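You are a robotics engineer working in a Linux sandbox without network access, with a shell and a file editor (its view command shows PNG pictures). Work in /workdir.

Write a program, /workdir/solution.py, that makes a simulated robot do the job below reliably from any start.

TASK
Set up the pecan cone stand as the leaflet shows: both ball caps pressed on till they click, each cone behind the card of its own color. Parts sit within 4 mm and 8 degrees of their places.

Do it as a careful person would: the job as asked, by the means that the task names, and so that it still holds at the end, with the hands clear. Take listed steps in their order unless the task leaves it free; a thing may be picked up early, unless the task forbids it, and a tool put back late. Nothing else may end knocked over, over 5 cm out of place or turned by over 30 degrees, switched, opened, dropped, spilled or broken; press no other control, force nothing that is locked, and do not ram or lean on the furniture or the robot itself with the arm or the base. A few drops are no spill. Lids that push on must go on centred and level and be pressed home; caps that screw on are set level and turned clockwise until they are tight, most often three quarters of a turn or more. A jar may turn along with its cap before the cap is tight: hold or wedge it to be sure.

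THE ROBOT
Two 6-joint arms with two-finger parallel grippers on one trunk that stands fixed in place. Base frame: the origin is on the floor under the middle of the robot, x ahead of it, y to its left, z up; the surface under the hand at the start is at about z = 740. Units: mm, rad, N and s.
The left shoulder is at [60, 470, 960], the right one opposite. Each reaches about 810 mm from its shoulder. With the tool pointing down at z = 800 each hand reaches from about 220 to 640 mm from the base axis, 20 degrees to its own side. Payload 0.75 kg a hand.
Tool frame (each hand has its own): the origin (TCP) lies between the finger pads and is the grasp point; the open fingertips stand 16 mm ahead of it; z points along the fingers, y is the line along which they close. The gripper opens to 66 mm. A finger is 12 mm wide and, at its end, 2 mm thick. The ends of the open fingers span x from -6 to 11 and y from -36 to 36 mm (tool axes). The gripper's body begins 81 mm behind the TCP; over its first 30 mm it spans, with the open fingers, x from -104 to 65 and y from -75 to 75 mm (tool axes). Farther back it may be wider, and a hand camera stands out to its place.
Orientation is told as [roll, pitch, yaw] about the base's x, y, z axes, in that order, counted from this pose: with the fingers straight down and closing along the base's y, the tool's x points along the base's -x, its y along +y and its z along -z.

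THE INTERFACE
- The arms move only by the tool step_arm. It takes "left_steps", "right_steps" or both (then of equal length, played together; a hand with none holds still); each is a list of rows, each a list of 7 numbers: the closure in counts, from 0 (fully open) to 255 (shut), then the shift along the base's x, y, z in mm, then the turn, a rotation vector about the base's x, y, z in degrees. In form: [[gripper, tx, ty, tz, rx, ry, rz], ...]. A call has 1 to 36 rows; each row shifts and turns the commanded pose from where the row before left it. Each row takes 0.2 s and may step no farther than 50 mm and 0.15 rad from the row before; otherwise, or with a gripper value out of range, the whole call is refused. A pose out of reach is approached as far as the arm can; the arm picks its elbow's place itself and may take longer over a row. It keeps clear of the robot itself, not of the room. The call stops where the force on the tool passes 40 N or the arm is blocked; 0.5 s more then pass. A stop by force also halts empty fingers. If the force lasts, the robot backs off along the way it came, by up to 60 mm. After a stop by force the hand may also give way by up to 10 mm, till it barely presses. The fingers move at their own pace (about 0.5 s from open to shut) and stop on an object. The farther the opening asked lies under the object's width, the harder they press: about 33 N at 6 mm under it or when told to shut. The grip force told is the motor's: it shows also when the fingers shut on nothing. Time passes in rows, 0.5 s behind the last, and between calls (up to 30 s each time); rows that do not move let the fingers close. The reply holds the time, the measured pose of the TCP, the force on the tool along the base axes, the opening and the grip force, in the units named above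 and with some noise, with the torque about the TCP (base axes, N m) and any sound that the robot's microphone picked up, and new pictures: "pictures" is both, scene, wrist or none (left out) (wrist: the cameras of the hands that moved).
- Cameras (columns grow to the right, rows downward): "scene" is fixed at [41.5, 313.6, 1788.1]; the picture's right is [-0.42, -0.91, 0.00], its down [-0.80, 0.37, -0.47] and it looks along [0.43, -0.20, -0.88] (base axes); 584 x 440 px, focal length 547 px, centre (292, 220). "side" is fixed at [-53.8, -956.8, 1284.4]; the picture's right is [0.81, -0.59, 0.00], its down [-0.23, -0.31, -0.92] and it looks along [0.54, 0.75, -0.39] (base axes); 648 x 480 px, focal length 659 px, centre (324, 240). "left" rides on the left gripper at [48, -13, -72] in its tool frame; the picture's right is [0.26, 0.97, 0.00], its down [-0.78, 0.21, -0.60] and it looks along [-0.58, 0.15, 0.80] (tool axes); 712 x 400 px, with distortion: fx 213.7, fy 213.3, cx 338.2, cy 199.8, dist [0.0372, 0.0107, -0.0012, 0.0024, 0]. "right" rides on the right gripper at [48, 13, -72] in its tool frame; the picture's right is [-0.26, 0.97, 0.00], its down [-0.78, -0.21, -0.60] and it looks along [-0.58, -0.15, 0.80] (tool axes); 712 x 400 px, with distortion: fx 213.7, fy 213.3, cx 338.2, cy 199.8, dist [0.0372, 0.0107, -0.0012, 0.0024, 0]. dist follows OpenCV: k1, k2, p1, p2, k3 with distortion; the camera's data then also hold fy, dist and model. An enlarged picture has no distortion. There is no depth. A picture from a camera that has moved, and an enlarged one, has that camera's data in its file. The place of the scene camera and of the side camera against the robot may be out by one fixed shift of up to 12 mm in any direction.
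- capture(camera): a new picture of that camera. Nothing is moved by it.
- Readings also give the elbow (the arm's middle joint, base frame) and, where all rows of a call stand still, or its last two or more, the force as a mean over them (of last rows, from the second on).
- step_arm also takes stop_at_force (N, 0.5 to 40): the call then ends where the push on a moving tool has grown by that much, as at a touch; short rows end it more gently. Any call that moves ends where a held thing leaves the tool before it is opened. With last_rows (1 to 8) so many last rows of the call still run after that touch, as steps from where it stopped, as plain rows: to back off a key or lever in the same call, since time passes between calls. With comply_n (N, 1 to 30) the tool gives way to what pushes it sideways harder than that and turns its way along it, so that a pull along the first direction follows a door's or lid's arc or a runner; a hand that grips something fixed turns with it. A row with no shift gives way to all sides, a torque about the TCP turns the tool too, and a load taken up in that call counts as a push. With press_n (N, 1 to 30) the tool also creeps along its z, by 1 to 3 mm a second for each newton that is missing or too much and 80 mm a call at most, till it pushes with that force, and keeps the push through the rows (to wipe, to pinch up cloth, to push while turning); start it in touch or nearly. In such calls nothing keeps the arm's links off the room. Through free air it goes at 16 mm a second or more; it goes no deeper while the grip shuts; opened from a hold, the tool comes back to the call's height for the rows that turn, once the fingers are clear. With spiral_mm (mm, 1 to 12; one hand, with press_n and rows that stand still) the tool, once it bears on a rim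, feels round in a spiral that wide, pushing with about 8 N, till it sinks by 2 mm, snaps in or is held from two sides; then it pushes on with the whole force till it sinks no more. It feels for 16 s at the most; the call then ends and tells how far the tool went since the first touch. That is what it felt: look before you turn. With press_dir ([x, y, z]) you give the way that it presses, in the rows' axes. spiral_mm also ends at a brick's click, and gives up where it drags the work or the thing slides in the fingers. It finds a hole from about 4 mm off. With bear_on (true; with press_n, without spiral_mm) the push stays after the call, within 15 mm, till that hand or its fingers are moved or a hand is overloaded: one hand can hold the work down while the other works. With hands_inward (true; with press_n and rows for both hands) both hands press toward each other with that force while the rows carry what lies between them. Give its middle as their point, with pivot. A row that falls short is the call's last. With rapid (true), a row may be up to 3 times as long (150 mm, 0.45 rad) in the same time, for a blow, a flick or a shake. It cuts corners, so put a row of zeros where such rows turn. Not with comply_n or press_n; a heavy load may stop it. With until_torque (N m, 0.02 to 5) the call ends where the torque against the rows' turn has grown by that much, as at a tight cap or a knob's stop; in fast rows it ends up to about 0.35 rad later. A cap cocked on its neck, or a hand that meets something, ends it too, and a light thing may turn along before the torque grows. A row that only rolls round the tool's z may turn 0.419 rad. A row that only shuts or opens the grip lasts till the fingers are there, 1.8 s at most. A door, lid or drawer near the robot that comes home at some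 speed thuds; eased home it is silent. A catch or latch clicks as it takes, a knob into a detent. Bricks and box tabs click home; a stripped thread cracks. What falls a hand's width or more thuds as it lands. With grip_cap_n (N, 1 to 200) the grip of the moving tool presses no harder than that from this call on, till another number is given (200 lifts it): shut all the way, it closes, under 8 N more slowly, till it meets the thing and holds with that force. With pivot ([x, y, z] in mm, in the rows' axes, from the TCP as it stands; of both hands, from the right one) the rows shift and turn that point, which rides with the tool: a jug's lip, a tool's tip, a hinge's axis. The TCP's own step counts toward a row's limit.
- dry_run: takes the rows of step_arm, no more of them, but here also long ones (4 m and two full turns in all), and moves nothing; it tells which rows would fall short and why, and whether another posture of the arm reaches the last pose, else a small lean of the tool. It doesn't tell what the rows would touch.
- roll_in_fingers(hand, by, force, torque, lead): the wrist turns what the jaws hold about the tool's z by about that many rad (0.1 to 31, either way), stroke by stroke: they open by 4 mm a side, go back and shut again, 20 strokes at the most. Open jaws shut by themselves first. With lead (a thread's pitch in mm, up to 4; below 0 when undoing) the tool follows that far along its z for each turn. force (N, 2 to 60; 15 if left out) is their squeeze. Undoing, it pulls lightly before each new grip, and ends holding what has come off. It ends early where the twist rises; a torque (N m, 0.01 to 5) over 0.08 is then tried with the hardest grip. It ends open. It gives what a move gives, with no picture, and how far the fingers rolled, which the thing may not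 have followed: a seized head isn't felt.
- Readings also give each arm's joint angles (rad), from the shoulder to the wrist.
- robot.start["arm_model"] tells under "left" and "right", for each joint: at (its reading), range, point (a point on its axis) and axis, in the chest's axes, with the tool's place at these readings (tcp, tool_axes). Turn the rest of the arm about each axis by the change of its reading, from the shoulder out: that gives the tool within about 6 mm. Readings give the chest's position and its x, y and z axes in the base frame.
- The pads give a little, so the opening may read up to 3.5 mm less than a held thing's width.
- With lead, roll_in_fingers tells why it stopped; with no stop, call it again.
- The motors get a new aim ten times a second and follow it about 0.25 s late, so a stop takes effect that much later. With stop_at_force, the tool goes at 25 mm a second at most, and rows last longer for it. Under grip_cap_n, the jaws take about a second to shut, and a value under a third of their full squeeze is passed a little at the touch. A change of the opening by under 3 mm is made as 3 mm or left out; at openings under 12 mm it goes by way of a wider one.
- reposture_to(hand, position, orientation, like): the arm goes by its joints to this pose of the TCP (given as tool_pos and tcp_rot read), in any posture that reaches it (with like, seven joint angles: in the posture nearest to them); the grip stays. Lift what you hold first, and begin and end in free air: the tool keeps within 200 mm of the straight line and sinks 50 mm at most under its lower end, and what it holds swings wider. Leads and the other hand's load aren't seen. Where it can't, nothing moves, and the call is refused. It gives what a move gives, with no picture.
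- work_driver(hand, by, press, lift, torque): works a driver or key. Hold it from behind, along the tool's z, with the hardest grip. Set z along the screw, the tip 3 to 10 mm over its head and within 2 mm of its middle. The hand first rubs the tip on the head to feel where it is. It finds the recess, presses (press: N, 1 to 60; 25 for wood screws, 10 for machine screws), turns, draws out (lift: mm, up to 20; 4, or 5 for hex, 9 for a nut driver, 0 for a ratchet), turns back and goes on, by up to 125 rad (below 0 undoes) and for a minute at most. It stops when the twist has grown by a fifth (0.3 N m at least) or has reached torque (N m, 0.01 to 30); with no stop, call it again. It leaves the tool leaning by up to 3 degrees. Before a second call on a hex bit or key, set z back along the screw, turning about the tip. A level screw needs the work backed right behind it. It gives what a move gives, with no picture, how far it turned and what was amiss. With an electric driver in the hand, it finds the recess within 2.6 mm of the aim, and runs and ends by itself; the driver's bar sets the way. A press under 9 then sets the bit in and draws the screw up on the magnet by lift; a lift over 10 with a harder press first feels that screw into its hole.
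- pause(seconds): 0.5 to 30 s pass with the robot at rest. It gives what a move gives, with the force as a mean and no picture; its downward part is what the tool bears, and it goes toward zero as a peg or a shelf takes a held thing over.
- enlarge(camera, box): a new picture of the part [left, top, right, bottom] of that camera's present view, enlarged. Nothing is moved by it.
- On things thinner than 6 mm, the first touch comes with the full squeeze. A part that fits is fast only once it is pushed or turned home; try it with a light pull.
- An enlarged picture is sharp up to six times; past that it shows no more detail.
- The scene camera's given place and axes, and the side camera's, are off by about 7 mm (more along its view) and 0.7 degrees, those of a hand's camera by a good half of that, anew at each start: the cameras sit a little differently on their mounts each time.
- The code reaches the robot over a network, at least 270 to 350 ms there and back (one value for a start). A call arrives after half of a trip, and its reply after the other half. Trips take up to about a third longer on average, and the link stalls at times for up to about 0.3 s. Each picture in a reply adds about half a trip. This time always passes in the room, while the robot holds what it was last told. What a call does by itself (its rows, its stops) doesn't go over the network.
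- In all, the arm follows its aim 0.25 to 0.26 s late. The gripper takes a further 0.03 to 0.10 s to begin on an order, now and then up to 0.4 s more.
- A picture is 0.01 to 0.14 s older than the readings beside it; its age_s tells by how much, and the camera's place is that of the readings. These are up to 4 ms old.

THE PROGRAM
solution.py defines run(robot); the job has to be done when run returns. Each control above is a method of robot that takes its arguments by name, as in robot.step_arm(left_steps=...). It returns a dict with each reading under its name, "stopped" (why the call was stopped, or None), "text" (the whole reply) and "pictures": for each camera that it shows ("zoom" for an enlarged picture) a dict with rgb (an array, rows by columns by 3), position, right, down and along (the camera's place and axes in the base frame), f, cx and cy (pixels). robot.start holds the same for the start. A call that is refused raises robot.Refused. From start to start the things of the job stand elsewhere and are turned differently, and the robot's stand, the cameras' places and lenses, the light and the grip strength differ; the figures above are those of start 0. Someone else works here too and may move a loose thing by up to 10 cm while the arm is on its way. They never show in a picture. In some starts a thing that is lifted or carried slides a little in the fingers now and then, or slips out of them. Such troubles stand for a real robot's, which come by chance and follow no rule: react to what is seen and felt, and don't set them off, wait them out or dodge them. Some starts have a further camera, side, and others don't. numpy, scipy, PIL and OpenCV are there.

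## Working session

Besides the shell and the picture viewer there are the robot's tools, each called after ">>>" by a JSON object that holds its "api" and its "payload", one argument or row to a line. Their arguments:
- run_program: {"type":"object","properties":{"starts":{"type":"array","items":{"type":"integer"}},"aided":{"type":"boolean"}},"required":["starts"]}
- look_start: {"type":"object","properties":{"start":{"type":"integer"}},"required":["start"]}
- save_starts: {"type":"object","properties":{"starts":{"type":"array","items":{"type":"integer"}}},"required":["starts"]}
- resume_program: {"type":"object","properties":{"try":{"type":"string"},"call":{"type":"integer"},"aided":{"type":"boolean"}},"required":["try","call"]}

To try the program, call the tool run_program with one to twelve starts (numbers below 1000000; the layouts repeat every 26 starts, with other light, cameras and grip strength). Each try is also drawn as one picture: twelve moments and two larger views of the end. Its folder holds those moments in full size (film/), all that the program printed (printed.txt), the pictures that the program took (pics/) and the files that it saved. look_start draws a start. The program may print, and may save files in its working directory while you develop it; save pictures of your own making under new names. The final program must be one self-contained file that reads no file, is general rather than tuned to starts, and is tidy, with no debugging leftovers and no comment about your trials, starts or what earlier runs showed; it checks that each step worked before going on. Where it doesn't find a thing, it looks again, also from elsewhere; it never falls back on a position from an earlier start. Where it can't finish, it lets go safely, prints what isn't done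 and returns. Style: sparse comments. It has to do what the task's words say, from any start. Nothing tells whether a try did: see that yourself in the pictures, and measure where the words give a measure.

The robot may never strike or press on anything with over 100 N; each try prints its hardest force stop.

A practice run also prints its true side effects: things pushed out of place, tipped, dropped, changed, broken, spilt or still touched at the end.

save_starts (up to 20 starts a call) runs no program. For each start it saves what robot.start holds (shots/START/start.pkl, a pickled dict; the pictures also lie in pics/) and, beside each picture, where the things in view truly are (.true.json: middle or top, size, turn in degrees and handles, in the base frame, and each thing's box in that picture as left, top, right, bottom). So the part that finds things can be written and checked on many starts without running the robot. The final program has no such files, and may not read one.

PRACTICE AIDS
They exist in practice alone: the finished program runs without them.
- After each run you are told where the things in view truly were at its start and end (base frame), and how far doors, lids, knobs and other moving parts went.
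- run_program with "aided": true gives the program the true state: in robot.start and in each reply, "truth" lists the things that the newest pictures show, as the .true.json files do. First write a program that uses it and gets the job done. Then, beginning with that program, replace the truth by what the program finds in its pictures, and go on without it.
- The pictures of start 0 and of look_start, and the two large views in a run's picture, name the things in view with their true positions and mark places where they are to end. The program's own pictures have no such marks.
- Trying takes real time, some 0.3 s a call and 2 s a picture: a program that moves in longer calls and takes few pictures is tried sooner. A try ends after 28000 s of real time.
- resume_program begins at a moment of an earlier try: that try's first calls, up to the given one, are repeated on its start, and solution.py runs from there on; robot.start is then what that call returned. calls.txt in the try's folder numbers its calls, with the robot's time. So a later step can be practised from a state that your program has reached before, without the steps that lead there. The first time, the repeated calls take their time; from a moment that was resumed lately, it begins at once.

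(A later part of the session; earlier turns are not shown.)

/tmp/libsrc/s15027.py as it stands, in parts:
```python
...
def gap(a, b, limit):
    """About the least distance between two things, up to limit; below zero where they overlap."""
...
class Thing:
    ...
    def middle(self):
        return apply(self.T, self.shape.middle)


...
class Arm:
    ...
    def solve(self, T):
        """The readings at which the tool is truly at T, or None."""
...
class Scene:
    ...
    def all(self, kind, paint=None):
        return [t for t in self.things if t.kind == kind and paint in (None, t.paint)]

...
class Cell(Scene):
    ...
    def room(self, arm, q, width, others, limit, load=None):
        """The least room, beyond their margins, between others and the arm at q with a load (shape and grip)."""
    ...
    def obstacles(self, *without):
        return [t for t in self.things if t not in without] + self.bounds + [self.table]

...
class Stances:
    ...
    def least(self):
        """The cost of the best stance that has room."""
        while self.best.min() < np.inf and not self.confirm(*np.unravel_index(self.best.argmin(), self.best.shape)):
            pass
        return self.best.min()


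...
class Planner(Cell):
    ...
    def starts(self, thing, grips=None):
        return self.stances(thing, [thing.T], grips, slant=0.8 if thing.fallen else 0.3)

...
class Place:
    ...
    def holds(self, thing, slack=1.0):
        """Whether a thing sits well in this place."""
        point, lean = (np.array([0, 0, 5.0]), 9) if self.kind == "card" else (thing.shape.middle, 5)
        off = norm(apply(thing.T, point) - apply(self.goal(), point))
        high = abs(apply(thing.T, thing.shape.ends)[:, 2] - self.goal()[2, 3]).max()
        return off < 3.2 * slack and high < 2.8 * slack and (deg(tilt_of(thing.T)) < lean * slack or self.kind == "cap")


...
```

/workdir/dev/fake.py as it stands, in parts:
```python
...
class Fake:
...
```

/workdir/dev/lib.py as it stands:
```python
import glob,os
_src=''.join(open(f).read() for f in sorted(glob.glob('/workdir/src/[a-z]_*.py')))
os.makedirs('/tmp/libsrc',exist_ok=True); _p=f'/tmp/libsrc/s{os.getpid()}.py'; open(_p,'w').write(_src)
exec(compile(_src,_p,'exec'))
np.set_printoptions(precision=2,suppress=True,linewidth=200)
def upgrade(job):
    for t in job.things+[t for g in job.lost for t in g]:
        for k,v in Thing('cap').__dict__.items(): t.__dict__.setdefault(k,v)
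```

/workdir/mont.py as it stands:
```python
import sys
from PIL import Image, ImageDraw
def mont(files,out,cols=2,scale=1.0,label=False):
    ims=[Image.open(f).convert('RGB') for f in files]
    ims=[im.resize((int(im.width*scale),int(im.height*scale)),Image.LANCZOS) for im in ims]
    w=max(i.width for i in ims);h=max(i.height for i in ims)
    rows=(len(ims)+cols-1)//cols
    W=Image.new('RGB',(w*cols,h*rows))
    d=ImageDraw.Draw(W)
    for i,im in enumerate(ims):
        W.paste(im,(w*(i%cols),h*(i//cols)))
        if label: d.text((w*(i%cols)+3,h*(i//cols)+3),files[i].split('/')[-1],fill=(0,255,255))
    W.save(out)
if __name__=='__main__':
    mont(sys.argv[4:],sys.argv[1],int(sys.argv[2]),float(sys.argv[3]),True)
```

```bash
cd /workdir && sed -n 1,115p runs/037_start145/dev.txt | grep -v descend | cut -c1-210 | sed -n '8,200p' | grep -v "set_fingers 66"
```

```text
[68] move miss [ 1.4 -1.6  2.5] [-0.3 -0.2 -0.1] z 769.6 F [4.2, -6.3, -7.1]
[69] move miss [ 0.9 -1.3  2.1] [-0.5 -0.3  0.1] z 787.5 F [1.3, -0.2, -6.0]
[69] lay [282. 330. 740.]
[70] !! stopped in row 6 (left hand): the held thing left the tool; the commanded pose is now the measured one ['stopped in row 6 (left hand): the held thing left the tool; the commanded pose is now the measure
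[70] TROUBLE the shelf slipped out of the left hand
[70] recover ...
[71] set_fingers 8.0 -> 7.9
[88] look2 left0.98  lb[-0.1  0.3  0.4]0.47 0.6s
[88] review []
[88] recover lost []
[88] CHECKPOINT recover wall 461s
[88] grasp left shelf at [304.  26. 740.] lean 10
[92] look3 left0.92 shelf 0.94 d[0.5 0.1 0. ] [-0. -0. -0.] lb[-1.1 -0.1  0.4]0.40 0.3s
[94] review []
[96] move miss [ 0.5 -0.8  0.3] [-0.3 -0.2  0.3] z 759.4 F [0.1, -1.4, 2.1]
[97] set_fingers 0 -> 53.1
[98] move miss [ 0.6 -0.8  1.5] [ 0.   0.1 -0. ] z 770.7 F [6.2, -7.9, -7.0]
[99] !! stopped in row 5 (left hand): the held thing left the tool; the commanded pose is now the measured one ['stopped in row 5 (left hand): the held thing left the tool; the commanded pose is now the measure
[99] TROUBLE the shelf slipped out of the left hand
[99] recover ...
[100] set_fingers 8.0 -> 7.9
[117] look4 left0.98  lb[-0.2  0.2  0.6]0.49 0.7s
[117] review []
[117] recover lost []
[117] CHECKPOINT recover wall 526s
[117] grasp left shelf at [407.  47. 740.] lean 10
[121] look5 left0.92 shelf 0.93 d[-0.2 -0.   0. ] [0.  0.  0.1] lb[-0.5 -0.3  0. ]0.43 0.3s
[123] review []
[125] move miss [-0.1  0.4 -0.1] [-0.   0.3  0.1] z 758.6 F [1.0, -1.9, 2.6]
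[126] set_fingers 0 -> 53.1
[127] move miss [1.  0.1 2. ] [-0.  -0.2  0.3] z 769.4 F [7.1, -8.4, -7.1]
[128] move miss [-1.4  0.5  0.4] [ 0.1  0.2 -0. ] z 789.1 F [3.0, -3.4, -6.3]
[128] lay [282. 330. 740.]
[134] look6 left0.90,scene0.92,side0.94 shelf 0.89 d[ 1.6  0.7 -1. ] [-0.3 -0.2  0. ] lb[ 0.3  0.4 -1. ]0.23 0.7s
[136] move miss [ 2.1 -1.9 -1.7] [-0.6 -0.3 -0.2] z 758.2 F [-7.4, 6.1, 16.4]
[138] move miss [ 1.7 -0.6  0.9] [-0.3 -0.3 -0. ] z 787.1 F [-1.7, 1.1, -6.2]
[139] look7 left0.88 shelf 0.86 d[-2.7  2.5  0. ] [0.  0.  0.3] lb[ 0.7  0.7 -0.9]0.28 0.2s
[139] CHECKPOINT bring_base wall 579s
[139] grasp left shelf at [304.  29. 740.] lean 0
[143] look8 left0.93 shelf 0.91 d[0.  0.9 0. ] [ 0. -0. -0.] lb[-1.3  0.9  0.4]0.37 0.3s
[145] review []
[147] move miss [ 2.  -1.1  0.5] [-0.4 -0.4 -0. ] z 758.0 F [-1.4, 2.5, 6.0]
[148] move miss [1.7 0.4 0.7] [ 0.1 -0.2  0.1] z 787.8 F [0.7, -1.5, -5.5]
[151] move miss [ 2.1 -2.1  1. ] [-0.5 -0.3 -0.4] z 757.8 F [-3.2, 5.6, 4.7]
[152] set_fingers 0 -> 53.2
[153] move miss [0.6 0.4 1.4] [ 0.1 -0.2 -0.2] z 769.1 F [3.0, -5.5, -6.7]
[154] move miss [ 0.9 -1.4  3. ] [-0.2 -0.1 -0.1] z 786.0 F [0.5, -1.3, -7.5]
[154] lay [290. 333. 750.]
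[159] look9 left0.84,scene0.93,side0.93 shelf 0.89 d[ 1.7  0.5 -1. ] [ 0.3 -0.  -0.6] lb[ 0.4  0.7 -1. ]0.23 0.9s
[161] move miss [-0.3  0.5 -2. ] [ 0.  -0.  -0.2] z 767.8 F [-2.0, 1.4, 18.6]
[163] move miss [ 1.  -0.   0.8] [-0.1 -0.1  0.6] z 796.9 F [-2.3, 0.3, -6.5]
[164] look10 left0.90 shelf 0.91 d[-0.9  0.   0. ] [ 0.   0.  -0.1] lb[ 2.6  0.5 -0.9]0.19 0.3s
[164] CHECKPOINT bring_base wall 643s
[164] slide base 12 to [393.  25.] -17
[164] grasp left base at [558.  55. 740.] lean 15
[165] set_fingers 17.5 -> 18.0
[168] look11 left0.89 base 0.95 d[-0.4 -0.   0. ] [ 0.  0. -0.] lb[-0.4 -0.7 -0.3]0.47 0.1s
[170] review []
[172] move miss [ 0.9  2.1 -0.7] [-0.1  0.1  0.5] z 766.0 F [0.2, -0.9, 5.0]
[173] move miss [0.8 0.6 0.9] [-0.1 -0.3  0.2] z 799.5 F [0.3, -1.2, -5.6]
[175] move miss [ 1.6  2.1 -1. ] [ 0.  -0.1  0.3] z 765.9 F [-4.0, 2.5, 4.6]
[176] set_fingers 0 -> 10.2
[177] move miss [ 0.3  0.2 -0.1] [ 0.3 -0.4 -2. ] z 766.0 F [-5.3, 2.4, 2.9]
[179] look12 left0.72,scene0.67 base 0.39 d[-21.   12.7   0. ] [0.  0.  1.5] lb[ 0.3 -0.  -0.7]0.43 1.5s
[179] TROUBLE the base isn't to be seen where it should be
[179] recover ...
[180] set_fingers 18.3 -> 18.3
[192] review [('base', [446.0, 90.0, 748.0], True), ('red cone', [411.0, 269.0, 753.0], True)]
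[192] recover lost []
[192] CHECKPOINT recover wall 702s
[192] slide base 10 to [401.  15.] -14
[192] grasp right base at [446.  90. 740.] lean 15
[193] set_fingers 17.5 -> 17.4
[197] look13 right0.90 base 0.90 d[0.6 1.1 0. ] [0.  0.  0.2] rb[-0.6  0.4  0.2]0.26 0.6s
[199] review []
[202] move miss [ 0.4 -0.7  0.3] [ 0.  -0.2 -0.4] z 765.1 F [-10.6, -12.4, 2.9]
[203] set_fingers 0 -> 10.2
[204] move miss [ 0.2 -1.7 -0.4] [-0.4  0.2 -2.2] z 765.5 F [10.1, 11.7, -6.3]
[206] look14 right0.93,scene0.94 base 0.93 d[-1.7  0.7  0. ] [0.  0.  0.4] rb[-1.6 -0.1 -0.3]0.27 0.5s
[207] move miss [ 1.1 -0.8  0.1] [ 0.1  0.3 -2. ] z 764.5 F [-5.8, -10.0, 2.8]
[209] look15 right0.86,scene0.93 base 0.92 d[1.1 0.6 0. ] [0.  0.  0.1] rb[-1.4 -0.  -0.2]0.18 0.5s
[210] move miss [-0.4 -0.2 -0. ] [ 0.4  0.2 -1.4] z 764.6 F [3.5, 8.1, -5.4]
[212] look16 right0.91,scene0.95 base 0.95 d[ 0.4 -0.4  0. ] [ 0.   0.  -0.2] rb[-1.8 -0.1 -0.2]0.19 0.4s
[213] move miss [ 1.3  0.4 -0.1] [ 0.  -0.1 -0.1] z 764.8 F [-1.1, -2.5, -4.5]
[214] set_fingers 17.5 -> 17.2
[215] move miss [-0.4 -1.9 -1.1] [ 0.   0.  -0.1] z 802.8 F [2.8, 9.8, -4.3]
[217] look17 right0.89,scene0.95 base 0.92 d[ 0.7 -0.3  0. ] [-0.  0. -0.] rb[-1.7 -0.3  0.4]0.20 0.4s
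[217] CHECKPOINT bring_base wall 767s
[217] CHECKPOINT bring_base wall 772s
```

```bash
cd /workdir && python3 mont.py /tmp/v.jpg 1 0.9 runs/037_start145/looks/011.jpg runs/037_start145/looks/012.jpg; sed -n 165,180p runs/037_start145/calls.txt | cut -c1-160
```

```text
165 413.0 s step_arm
166 420.1 s step_arm
167 421.3 s reposture_to
168 421.8 s enlarge
169 423.1 s enlarge
170 423.9 s enlarge
171 427.7 s step_arm
172 430.6 s step_arm
173 433.0 s step_arm
174 435.9 s step_arm
175 438.5 s step_arm
176 440.2 s step_arm
177 446.8 s step_arm
178 447.3 s enlarge
179 448.1 s enlarge
180 451.5 s step_arm
```

View /tmp/v.jpg

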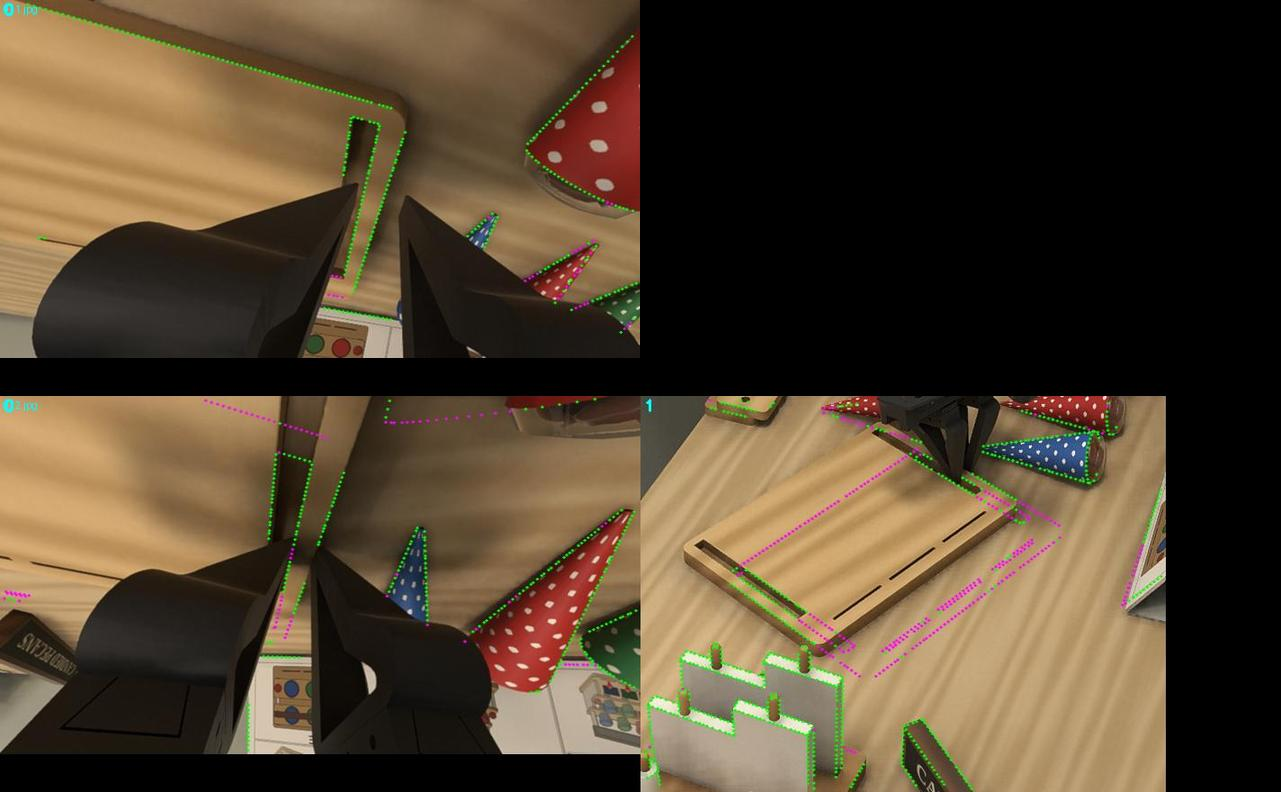

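```bash
cd /workdir && export OMP_NUM_THREADS=1 && cat > /tmp/q7.py <<'EOF'
import sys,time,pickle,glob; sys.path.insert(0,'/workdir/dev')
import lib
from lib import *; from ckload import ck
import fake
r=fake.Fake(globals(),0); c=ck(globals(),'037_start145',697,r)
loose=[t for t in c.all('cone') if t.on is None]
for t in loose:
    print(t,t.middle.round(0),[ (str(o),round(gap(t,o,40),1)) for o in c.things if o is not t and gap(t,o,40)<40])
    for st in c.starts(t):
        idx=np.argwhere(np.isfinite(st.cost[0])); rooms=[]
        for g,k in idx:
            q=st.arm.solve(t.T@st.holds[g,k])
            if q is not None: rooms.append((round(c.room(st.arm,q,58,c.obstacles(t)[:-1],12),1),round(c.room(st.arm,q,50,c.obstacles(t)[:-1],12),1),int(g),int(k)))
        print('  ',st.arm.name,len(idx),sorted(rooms)[-4:],st.least())
EOF
python3 /tmp/q7.py; grep -n "TROUBLE" -B12 runs/037_start147/dev.txt | grep -v "descend" | cut -c1-200 | head -40
```

```text
red cone [412. 268. 753.] [('green cone', np.float64(3.0))]
   left 42 [(np.float64(0.2), np.float64(3.6), 17, 13), (np.float64(0.2), np.float64(3.7), 16, 13), (np.float64(0.4), np.float64(3.8), 19, 13), (np.float64(0.4), np.float64(3.9), 18, 13)] 1.9417103892219312
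   right 0 [] inf
green cone [413. 327. 753.] [('red cone', np.float64(2.6))]
   left 42 [(np.float64(-5.3), np.float64(-3.0), 9, 11), (np.float64(-4.6), np.float64(-2.0), 11, 11), (np.float64(-4.0), np.float64(-1.1), 13, 11), (np.float64(-3.6), np.float64(-0.6), 15, 11)] inf
   right 0 [] inf
405-[592] move miss [ 0.9  2.3 -0.2] [ 0.  -0.3  0.5] z 769.3 F [-12.4, 4.1, 3.4]
406-[593] move miss [-2.2  1.8 -1.5] [-0.1  0.2  0.1] z 810.5 F [0.2, -0.1, -5.4]
408-[595] move miss [ 2.4 -0.4  3.1] [-0.3 -0.7  0.2] z 765.9 F [-12.2, 5.0, 2.4]
409-[596] move miss [-3.1 -1.1 -1.7] [-0.   0.  -0.4] z 810.7 F [0.9, 0.2, -5.7]
413-[600] move miss [-0.7  1.7 -0.8] [ 0.2 -0.1  0. ] z 772.1 F [-8.5, 3.2, 3.1]
414-[601] move miss [-1.1  2.6  1.7] [ 0.2  0.3 -0.2] z 807.3 F [15.5, -7.1, -5.5]
415:[601] TROUBLE the fingers don't get down round the blue cone
--
422-[617] look70 left0.92 blue cone 0.94 d[ 0.  -0.1 -0. ] [-0.  -0.  -0.1] lb[-0.6 -0.3 -1.3]0.19 0.1s
423-[619] review []
425-[621] move miss [ 2.5 -0.2  4.2] [-0.3 -0.7  0.3] z 767.4 F [-4.9, 2.4, 2.6]
426-[622] move miss [-1.2  0.3  1.4] [-0.3 -0.3 -0.3] z 810.1 F [0.9, -0.5, -5.7]
429-[625] move miss [-0.8  0.8 -0.9] [-0.2 -0.2  0.1] z 775.0 F [-10.7, 4.6, 2.0]
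430-[626] move miss [-1.  -1.7  2.6] [-0.4 -0.2 -0.2] z 808.9 F [15.0, -6.3, -5.8]
432-[628] move miss [ 1.  -0.1  1.3] [-0.1 -0.3  0.1] z 767.8 F [2.5, -1.3, 2.4]
433-[629] move miss [-1.1 -0.4  0.6] [-0.3 -0.1 -0.3] z 810.9 F [0.4, -1.0, -6.0]
434:[629] TROUBLE the fingers don't get down round the blue cone
--
576-[815] look89 left0.78,scene0.91,side0.89 red cone 0.84 d[ 2.3 -1.9 -3.9] [-0.4 -0.5 -0.2] | base 0.88 d[-0.1 -0.3  0. ] [0. 0. 0.] lb[ 1.5 -1.2 -1.4]0.21 1.5s
577-[816] move miss [-2.1  1.1 -3.7] [ 0.2  0.5 -0.4] z 921.6 F [8.5, -17.3, 1.3]
579-[820] look90 left0.70,scene0.90,side0.91 red cone 0.84 d[-0.5  1.4 -0.2] [0.6 0.2 0.1] | base 0.85 d[-0.1  0.1  0. ] [-0.  0. -0.] lb[ 1.3 -1.  -1.6]0.18 0.8s
581-[822] move miss [1.2 0.5 1. ] [ 0.2 -0.1  0.3] z 890.9 F [0.0, 0.7, 1.4]
582-[823] move miss [-0.7 -0.6 -0.9] [ 0.2  0.1 -0.3] z 874.7 F [0.2, -1.5, 3.8]
583-[824] set_fingers 58 -> 57.7
584-[825] move miss [ 0.6 -0.4  1.5] [-0.1 -0.1 -0. ] z 912.8 F [1.0, -2.0, -5.3]
585-[828] look91 left0.66,scene0.89,side0.92 red cone 0.82 d[ 0.4 -5.7 -1.8] [-3.1 -0.7 -0.4] lb[ 1.7 -0.8 -1.1]0.31 1.0s
586-[828] holds True red front cone off [ 0.4 -1.5 -0. ] tilt 3.4
587-[828] CHECKPOINT red front cone wall 2275s
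588:[828] TROUBLE out of the left arm's reach
```

```bash
cd /workdir && f(){ grep -v "descend" runs/037_start$1/dev.txt | grep -m1 -A$4 -B$3 "TROUBLE $2" | cut -c1-230; echo; }; f 130 "the fingers missed" 8 12; f 130 "the green cone" 7 9; f 143 "the cap" 6 8
```

```text
[267] holds True back shelf off [-0.4 -0.1  0.2] tilt 0.1
[267] CHECKPOINT back shelf wall 944s
[267] grasp right cap at [ 357. -101.  740.] lean 0
[268] set_fingers 36 -> 35.5
[274] look34 right0.93 cap 0.77 d[-0.9 -0.2  0. ] [ 0.   0.  -0.1] rb[-1.3  0.1 -0.4]0.21 0.5s
[275] review []
[282] move miss [0.2 0.3 0.5] [ 0.2 -0.2  0.2] z 762.4 F [-0.7, -0.9, 2.4]
[283] set_fingers 0 -> 0.0
[283] TROUBLE the fingers missed the cap
[283] recover ...
[284] set_fingers 8.0 -> 8.0
[294] review [('cap', [404.0, -125.0, 751.0], True)]
[294] recover lost []
[294] CHECKPOINT recover wall 1004s
[294] grasp right cap at [ 404. -125.  740.] lean 0
[295] set_fingers 36 -> 36.0
[299] look35 right0.94 cap 0.81 d[-0.3 -0.6  0. ] [ 0.   0.  -0.2] rb[-0.6 -0.5 -0.1]0.32 0.1s
[300] review []
[302] move miss [ 0.6 -0.2 -1.3] [ 0.1 -0.2  0.1] z 764.2 F [-1.2, -0.9, 3.1]
[303] set_fingers 0 -> 22.4
[304] move miss [0.7 0.4 0.6] [ 0.2 -0.1 -0. ] z 775.1 F [5.0, 5.3, -5.7]

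[661] set_fingers 0 -> 41.5
[662] move miss [0.3 1.  0.9] [0.2 0.2 0.3] z 782.8 F [5.7, -2.2, -7.8]
[663] move miss [-0.8  0.7  0.2] [-0.3  0.1  0.2] z 812.6 F [5.9, -2.9, -5.0]
[663] put_up left green front cone
[668] look86 left0.76,scene0.87 green cone 0.90 d[-0.4 -3.1 -1.2] [-1.3 -0.4 -0.5] | base 0.82 d[-0.   0.2 -0. ] [-0.   0.  -0.1] lb[-0.6 -0.2 -0.4]0.23 0.7s
[669] move miss [-0.3 -1.1  2. ] [-0.   0.  -0.2] z 910.5 F [-3.5, 8.0, 1.0]
[672] look87 left0.81,scene0.87 green cone 0.39 d[ 4.9  4.3 -3. ] [ 2.3 -2.6  0.3] | base 0.87 d[-0.1 -0.1  0. ] [ 0. -0.  0.] lb[-0.6 -0.4 -0.5]0.18 1.8s
[672] TROUBLE the green cone isn't to be seen where it should be
[672] recover ...
[682] review []
[682] recover lost []
[682] CHECKPOINT recover wall 1943s
[682] put_up left green front cone
[687] look88 left0.81,scene0.87 green cone 0.88 d[-6.8 -2.9  2.6] [-1.2  3.2 -0.2] | base 0.85 d[-0.  -0.1 -0. ] [-0.  0. -0.] lb[-0.9 -0.5 -0.4]0.16 2.0s
[688] move miss [-0.2  1.3 -0.2] [-0.1 -0.  -0. ] z 913.0 F [0.9, -2.2, 3.1]
[691] look89 left0.80,scene0.86 green cone 0.70 d[-0.3  0.3  0.1] [-0.2  0.2  0.1] | base 0.86 d[0. 0. 0.] [-0. -0. -0.] lb[-0.8 -0.2 -0.6]0.08 1.9s
[693] move miss [ 1.5 -0.2  2.4] [-0.4 -0.   0.1] z 884.0 F [-3.6, 7.9, 0.9]

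[398] move miss [ 1.  -0.7  0.5] [ 0.   0.3 -0.3] z 864.0 F [2.6, 1.8, 3.0]
[399] move miss [ 0.9 -1.3  1.3] [ 0.1  0.3 -0.4] z 855.2 F [-0.7, 1.5, 2.4]
[399] holds False right ball cap off [-1.3  0.9 -3.3] tilt 0.3
[401] look52 right0.83,scene0.85 cap 0.71 d[-0.1  0.3 -0.1] [ 0.  -0.1 -0. ] | base 0.83 d[0.2 0.3 0. ] [-0.  0. -0.] rb[-0.4  0.   0.7]0.23 2.1s
[402] move miss [-0.1 -1.4 -3.5] [-0.3  0.3 -0.3] z 880.0 F [2.8, 3.0, -5.0]
[405] look53 right0.79,scene0.88 cap 0.43 d[-0.  -0.2 -0.3] [-0.   0.   0.1] | base 0.82 d[-0.2 -0.4  0. ] [-0.   0.   0.1] rb[-0.6 -0.1  0.7]0.19 1.4s
[405] TROUBLE the cap isn't to be seen where it should be
[405] recover ...
[415] review []
[415] recover lost []
[415] CHECKPOINT recover wall 1271s
[415] put_up right right ball cap
[420] look54 right0.76,scene0.93 cap 0.57 d[-0.8  0.   1.9] [-0.2  0.1 -0. ] | base 0.83 d[0.3 0.  0. ] [-0. -0. -0.] rb[-0.7  0.2  0.5]0.32 1.2s
[423] look55 right0.79,scene0.92 cap 0.58 d[-0.1 -0.  -0.6] [ 0.  -0.1  0.1] | base 0.86 d[ 0.1 -0.1  0. ] [ 0.  -0.   0.1] rb[-0.8  0.2  0.6]0.26 1.4s
[426] move miss [1.  0.1 0.3] [ 0.   0.2 -0.3] z 863.7 F [-4.8, -3.7, 0.7]
```

```bash
cd /workdir && awk '/put_up left sign$/{p=1} p{print} /CHECKPOINT sign/{if(p&&++n>=1)exit}' runs/037_start141/dev.txt | cut -c1-200 | awk 'NR<45 || NR>140' | grep -v descend | head -70
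```

```text
[590] put_up left sign
[595] look71 left0.62,scene0.92,side0.92 sign 0.86 d[-3.6  3.7 -0.3] [ 1.4  0.1 -0.1] | base 0.90 d[ 0.6  0.9 -0. ] [ 0.  -0.   0.2] lb[-0.2  1.5  0.4]0.51 2.8s
[599] look72 left0.63,scene0.91,side0.92 sign 0.87 d[-0.1  0.6  0.3] [-0.   0.1  0. ] | base 0.90 d[-0.   0.4 -0. ] [ 0.  -0.  -0.1] lb[-0.4  2.1  0.9]0.54 0.7s
[601] move miss [-0.4  0.9 -5.5] [0.2 0.7 0.3] z 992.5 F [0.2, 0.4, 6.7]
[602] move miss [0.3 1.2 0.8] [ 0.  -0.2  0.1] z 999.0 F [2.1, -1.8, -1.1]
[604] move miss [-1.2  2.3 -5.5] [0.7 0.7 0.4] z 992.4 F [1.0, -1.9, 7.8]
[605] move miss [-0.5  0.9  1.6] [-0.2 -0.   0.1] z 998.5 F [2.1, -1.2, 0.6]
[607] move miss [-1.1  1.8 -5.4] [0.4 0.7 0.4] z 992.3 F [0.7, -1.2, 7.3]
[608] move miss [0.1 1.2 1.6] [-0.2 -0.3  0.1] z 998.4 F [1.6, -0.2, -0.8]
[612] look73 left0.60,scene0.92,side0.92 sign 0.85 d[-0.4  0.9 -1.4] [0.7 0.7 0.3] | base 0.90 d[-0.  -0.1  0. ] [ 0. -0. -0.] lb[-0.5  1.8  1.1]0.65 1.0s
[615] move miss [-0.5  1.8 -4.9] [0.2 0.4 0.2] z 992.6 F [0.2, -1.2, 7.4]
[616] move miss [-0.2  1.6  1.7] [ 0.1 -0.1  0.3] z 998.5 F [1.4, -1.2, -0.9]
[619] move miss [-0.   2.  -4.8] [0.5 0.3 0.4] z 992.5 F [-1.5, 0.4, 5.5]
[620] move miss [-0.4  1.7  1.1] [-0.1 -0.2  0.1] z 999.2 F [1.4, -1.2, -0.9]
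[624] move miss [-1.4  1.7 -4.9] [0.2 0.6 0.4] z 992.6 F [-0.2, -0.5, 5.9]
[625] move miss [-0.5  1.4  1. ] [-0.3 -0.1  0.2] z 999.4 F [1.5, -1.4, 0.3]
[629] look74 left0.61,scene0.91,side0.92 sign 0.85 d[-0.1 -0.  -0. ] [ 0.2  0.4 -0.1] | base 0.90 d[0. 0. 0.] [-0.  0. -0.] lb[0.1 1.8 1.9]0.82 0.8s
[632] move miss [-0.8  2.3 -5.1] [0.4 0.6 0.5] z 993.2 F [-0.6, -1.7, 7.8]
[633] move miss [-1.2  1.6  1.9] [ 0.  -0.3  0. ] z 998.9 F [1.8, -0.7, -0.1]
[635] move miss [-1.1  1.9 -5.2] [0.5 0.2 0.5] z 993.2 F [0.0, -0.7, 6.7]
[636] move miss [-0.8  1.6  1.7] [-0.1 -0.2  0. ] z 998.9 F [1.9, -2.1, -0.8]
[639] move miss [-0.5  0.1 -5.2] [0.2 0.3 0.1] z 993.3 F [-1.0, -1.1, 7.3]
[640] move miss [-0.5  1.7  1.6] [-0.2 -0.1  0.4] z 999.0 F [1.9, -1.3, 0.3]
[644] look75 left0.60,scene0.92,side0.93 sign 0.86 d[-0.4  0.1 -0.1] [0.2 0.4 0. ] | base 0.90 d[-0.  -0.1  0. ] [0. 0. 0.] lb[0.1 1.7 2.5]0.93 0.7s
```

```bash
cd /workdir && awk '/TROUBLE the sign doesn/{p=1} p{print} /CHECKPOINT sign/{if(p)exit}' runs/037_start141/dev.txt | cut -c1-220 | grep -v descend | head -24; grep "look7[6-9]" runs/037_start141/dev.txt | cut -c1-220;  grep -B12 "put_up left sign$" runs/037_start141/dev.txt | grep -v descend | head -12 | cut -c1-200; python3 mont.py /tmp/v.jpg 1 1 runs/037_start141/looks/074.jpg runs/037_start141/looks/080.jpg
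```

```text
[681] TROUBLE the sign doesn't go in
[681] recover ...
[692] review [('rack', [473.0, -238.0, 748.0], True)]
[692] recover lost []
[692] CHECKPOINT recover wall 1969s
[692] put_up left sign
[697] look78 left0.75,scene0.92,side0.93 sign 0.96 d[-7.2  5.4 -1.2] [ 2.7  4.3 -0.2] | base 0.91 d[0.1 0.  0. ] [-0.  -0.   0.1] lb[ 2.8  0.7 -2.7]0.47 1.5s
[701] look79 left0.72,scene0.93,side0.94 sign 0.96 d[0.  0.5 0. ] [-0.1  0.1 -0.1] | base 0.91 d[-0.1 -0.1  0. ] [ 0.  -0.  -0.1] lb[ 1.7  2.2 -1.6]0.63 0.7s
[704] move miss [ 0.6  1.2 -1.7] [ 0.2 -0.   0.2] z 987.0 F [-0.3, -1.8, 1.3]
[705] move miss [ 0.2  0.9 -1.1] [-0.   0.1  0.3] z 976.4 F [0.3, -0.8, 4.4]
[706] push (4, 4, 4, 0, 0) at [383.8 105.9 976.6] F [-0.1, -0.2, 2.5] w 15.4 
[709] look80 left0.77,scene0.93,side0.94 sign 0.96 d[0.4 0.3 0.7] [ 0.2 -0.1  0.2] | base 0.92 d[-0.1  0.1  0. ] [-0.  0.  0.] lb[ 0.3  2.5 -1.3]0.31 0.7s
[709] holds True sign off [-0.8 -0.4  0.4] tilt 0.5
[710] set_fingers 34 -> 34.3
[711] move miss [-0.7  2.1 -0.6] [-0.1 -0.   0.3] z 1010.5 F [1.3, -0.5, -5.2]
[714] look81 left0.70,scene0.92,side0.93 sign 0.92 d[ 0.7  1.3 -0.4] [ 0.7 -0.2  0.2] lb[ 2.3  1.3 -1.6]0.63 0.8s
[714] holds True sign off [-0.9  0.3  0.2] tilt 1.1
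[714] CHECKPOINT sign wall 2053s
[659] look76 left0.60,scene0.92,side0.93 sign 0.87 d[-0.1  0.4 -0.8] [ 0.4  0.6 -0. ] | base 0.90 d[-0.  0. -0.] [ 0. -0. -0.] lb[0.3 1.8 2.9]1.06 0.9s
[672] look77 left0.60,scene0.91,side0.94 sign 0.87 d[-0.5  0.5 -0.5] [ 0.3  0.4 -0.1] | base 0.90 d[ 0.  -0.1  0. ] [-0.  0. -0.] lb[0.  2.2 3.4]1.12 0.9s
[697] look78 left0.75,scene0.92,side0.93 sign 0.96 d[-7.2  5.4 -1.2] [ 2.7  4.3 -0.2] | base 0.91 d[0.1 0.  0. ] [-0.  -0.   0.1] lb[ 2.8  0.7 -2.7]0.47 1.5s
[701] look79 left0.72,scene0.93,side0.94 sign 0.96 d[0.  0.5 0. ] [-0.1  0.1 -0.1] | base 0.91 d[-0.1 -0.1  0. ] [ 0.  -0.  -0.1] lb[ 1.7  2.2 -1.6]0.63 0.7s
[572] move miss [1.6 1.3 1.1] [ 0.2 -0.4 -0. ] z 778.1 F [-10.1, -6.4, 4.0]
[573] set_fingers 0 -> 15.4
[574] move miss [2.7 1.6 6.2] [ 0.6 -0.9 -0.1] z 785.9 F [0.6, 0.8, -7.4]
[575] move miss [-1.4 -1.  -0.6] [0.2 0.2 0.1] z 811.4 F [8.9, 4.2, -6.8]
[579] set_fingers 34 -> 34.5
[583] look70 left0.61,right0.91 sign 0.85 d[ 0.6 -6.1 -4.6] [-1.4 -0.4 -0. ] lb[-1.   0.8 -1.6]0.30 rb[ 0.5 -0.9  0.2]0.41 0.2s
[585] move miss [-1.2  1.2 -2.7] [0.5 0.1 0.1] z 1044.8 F [-5.8, 8.5, -1.3]
[586] set_fingers 0 -> 15.4
[587] set_fingers 50 -> 50.4
[588] move miss [-1.4 -1.2 -2.5] [-0.4  0.3  0.1] z 1110.8 F [0.9, 2.1, -4.0]
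[590] put_up left sign
--
```

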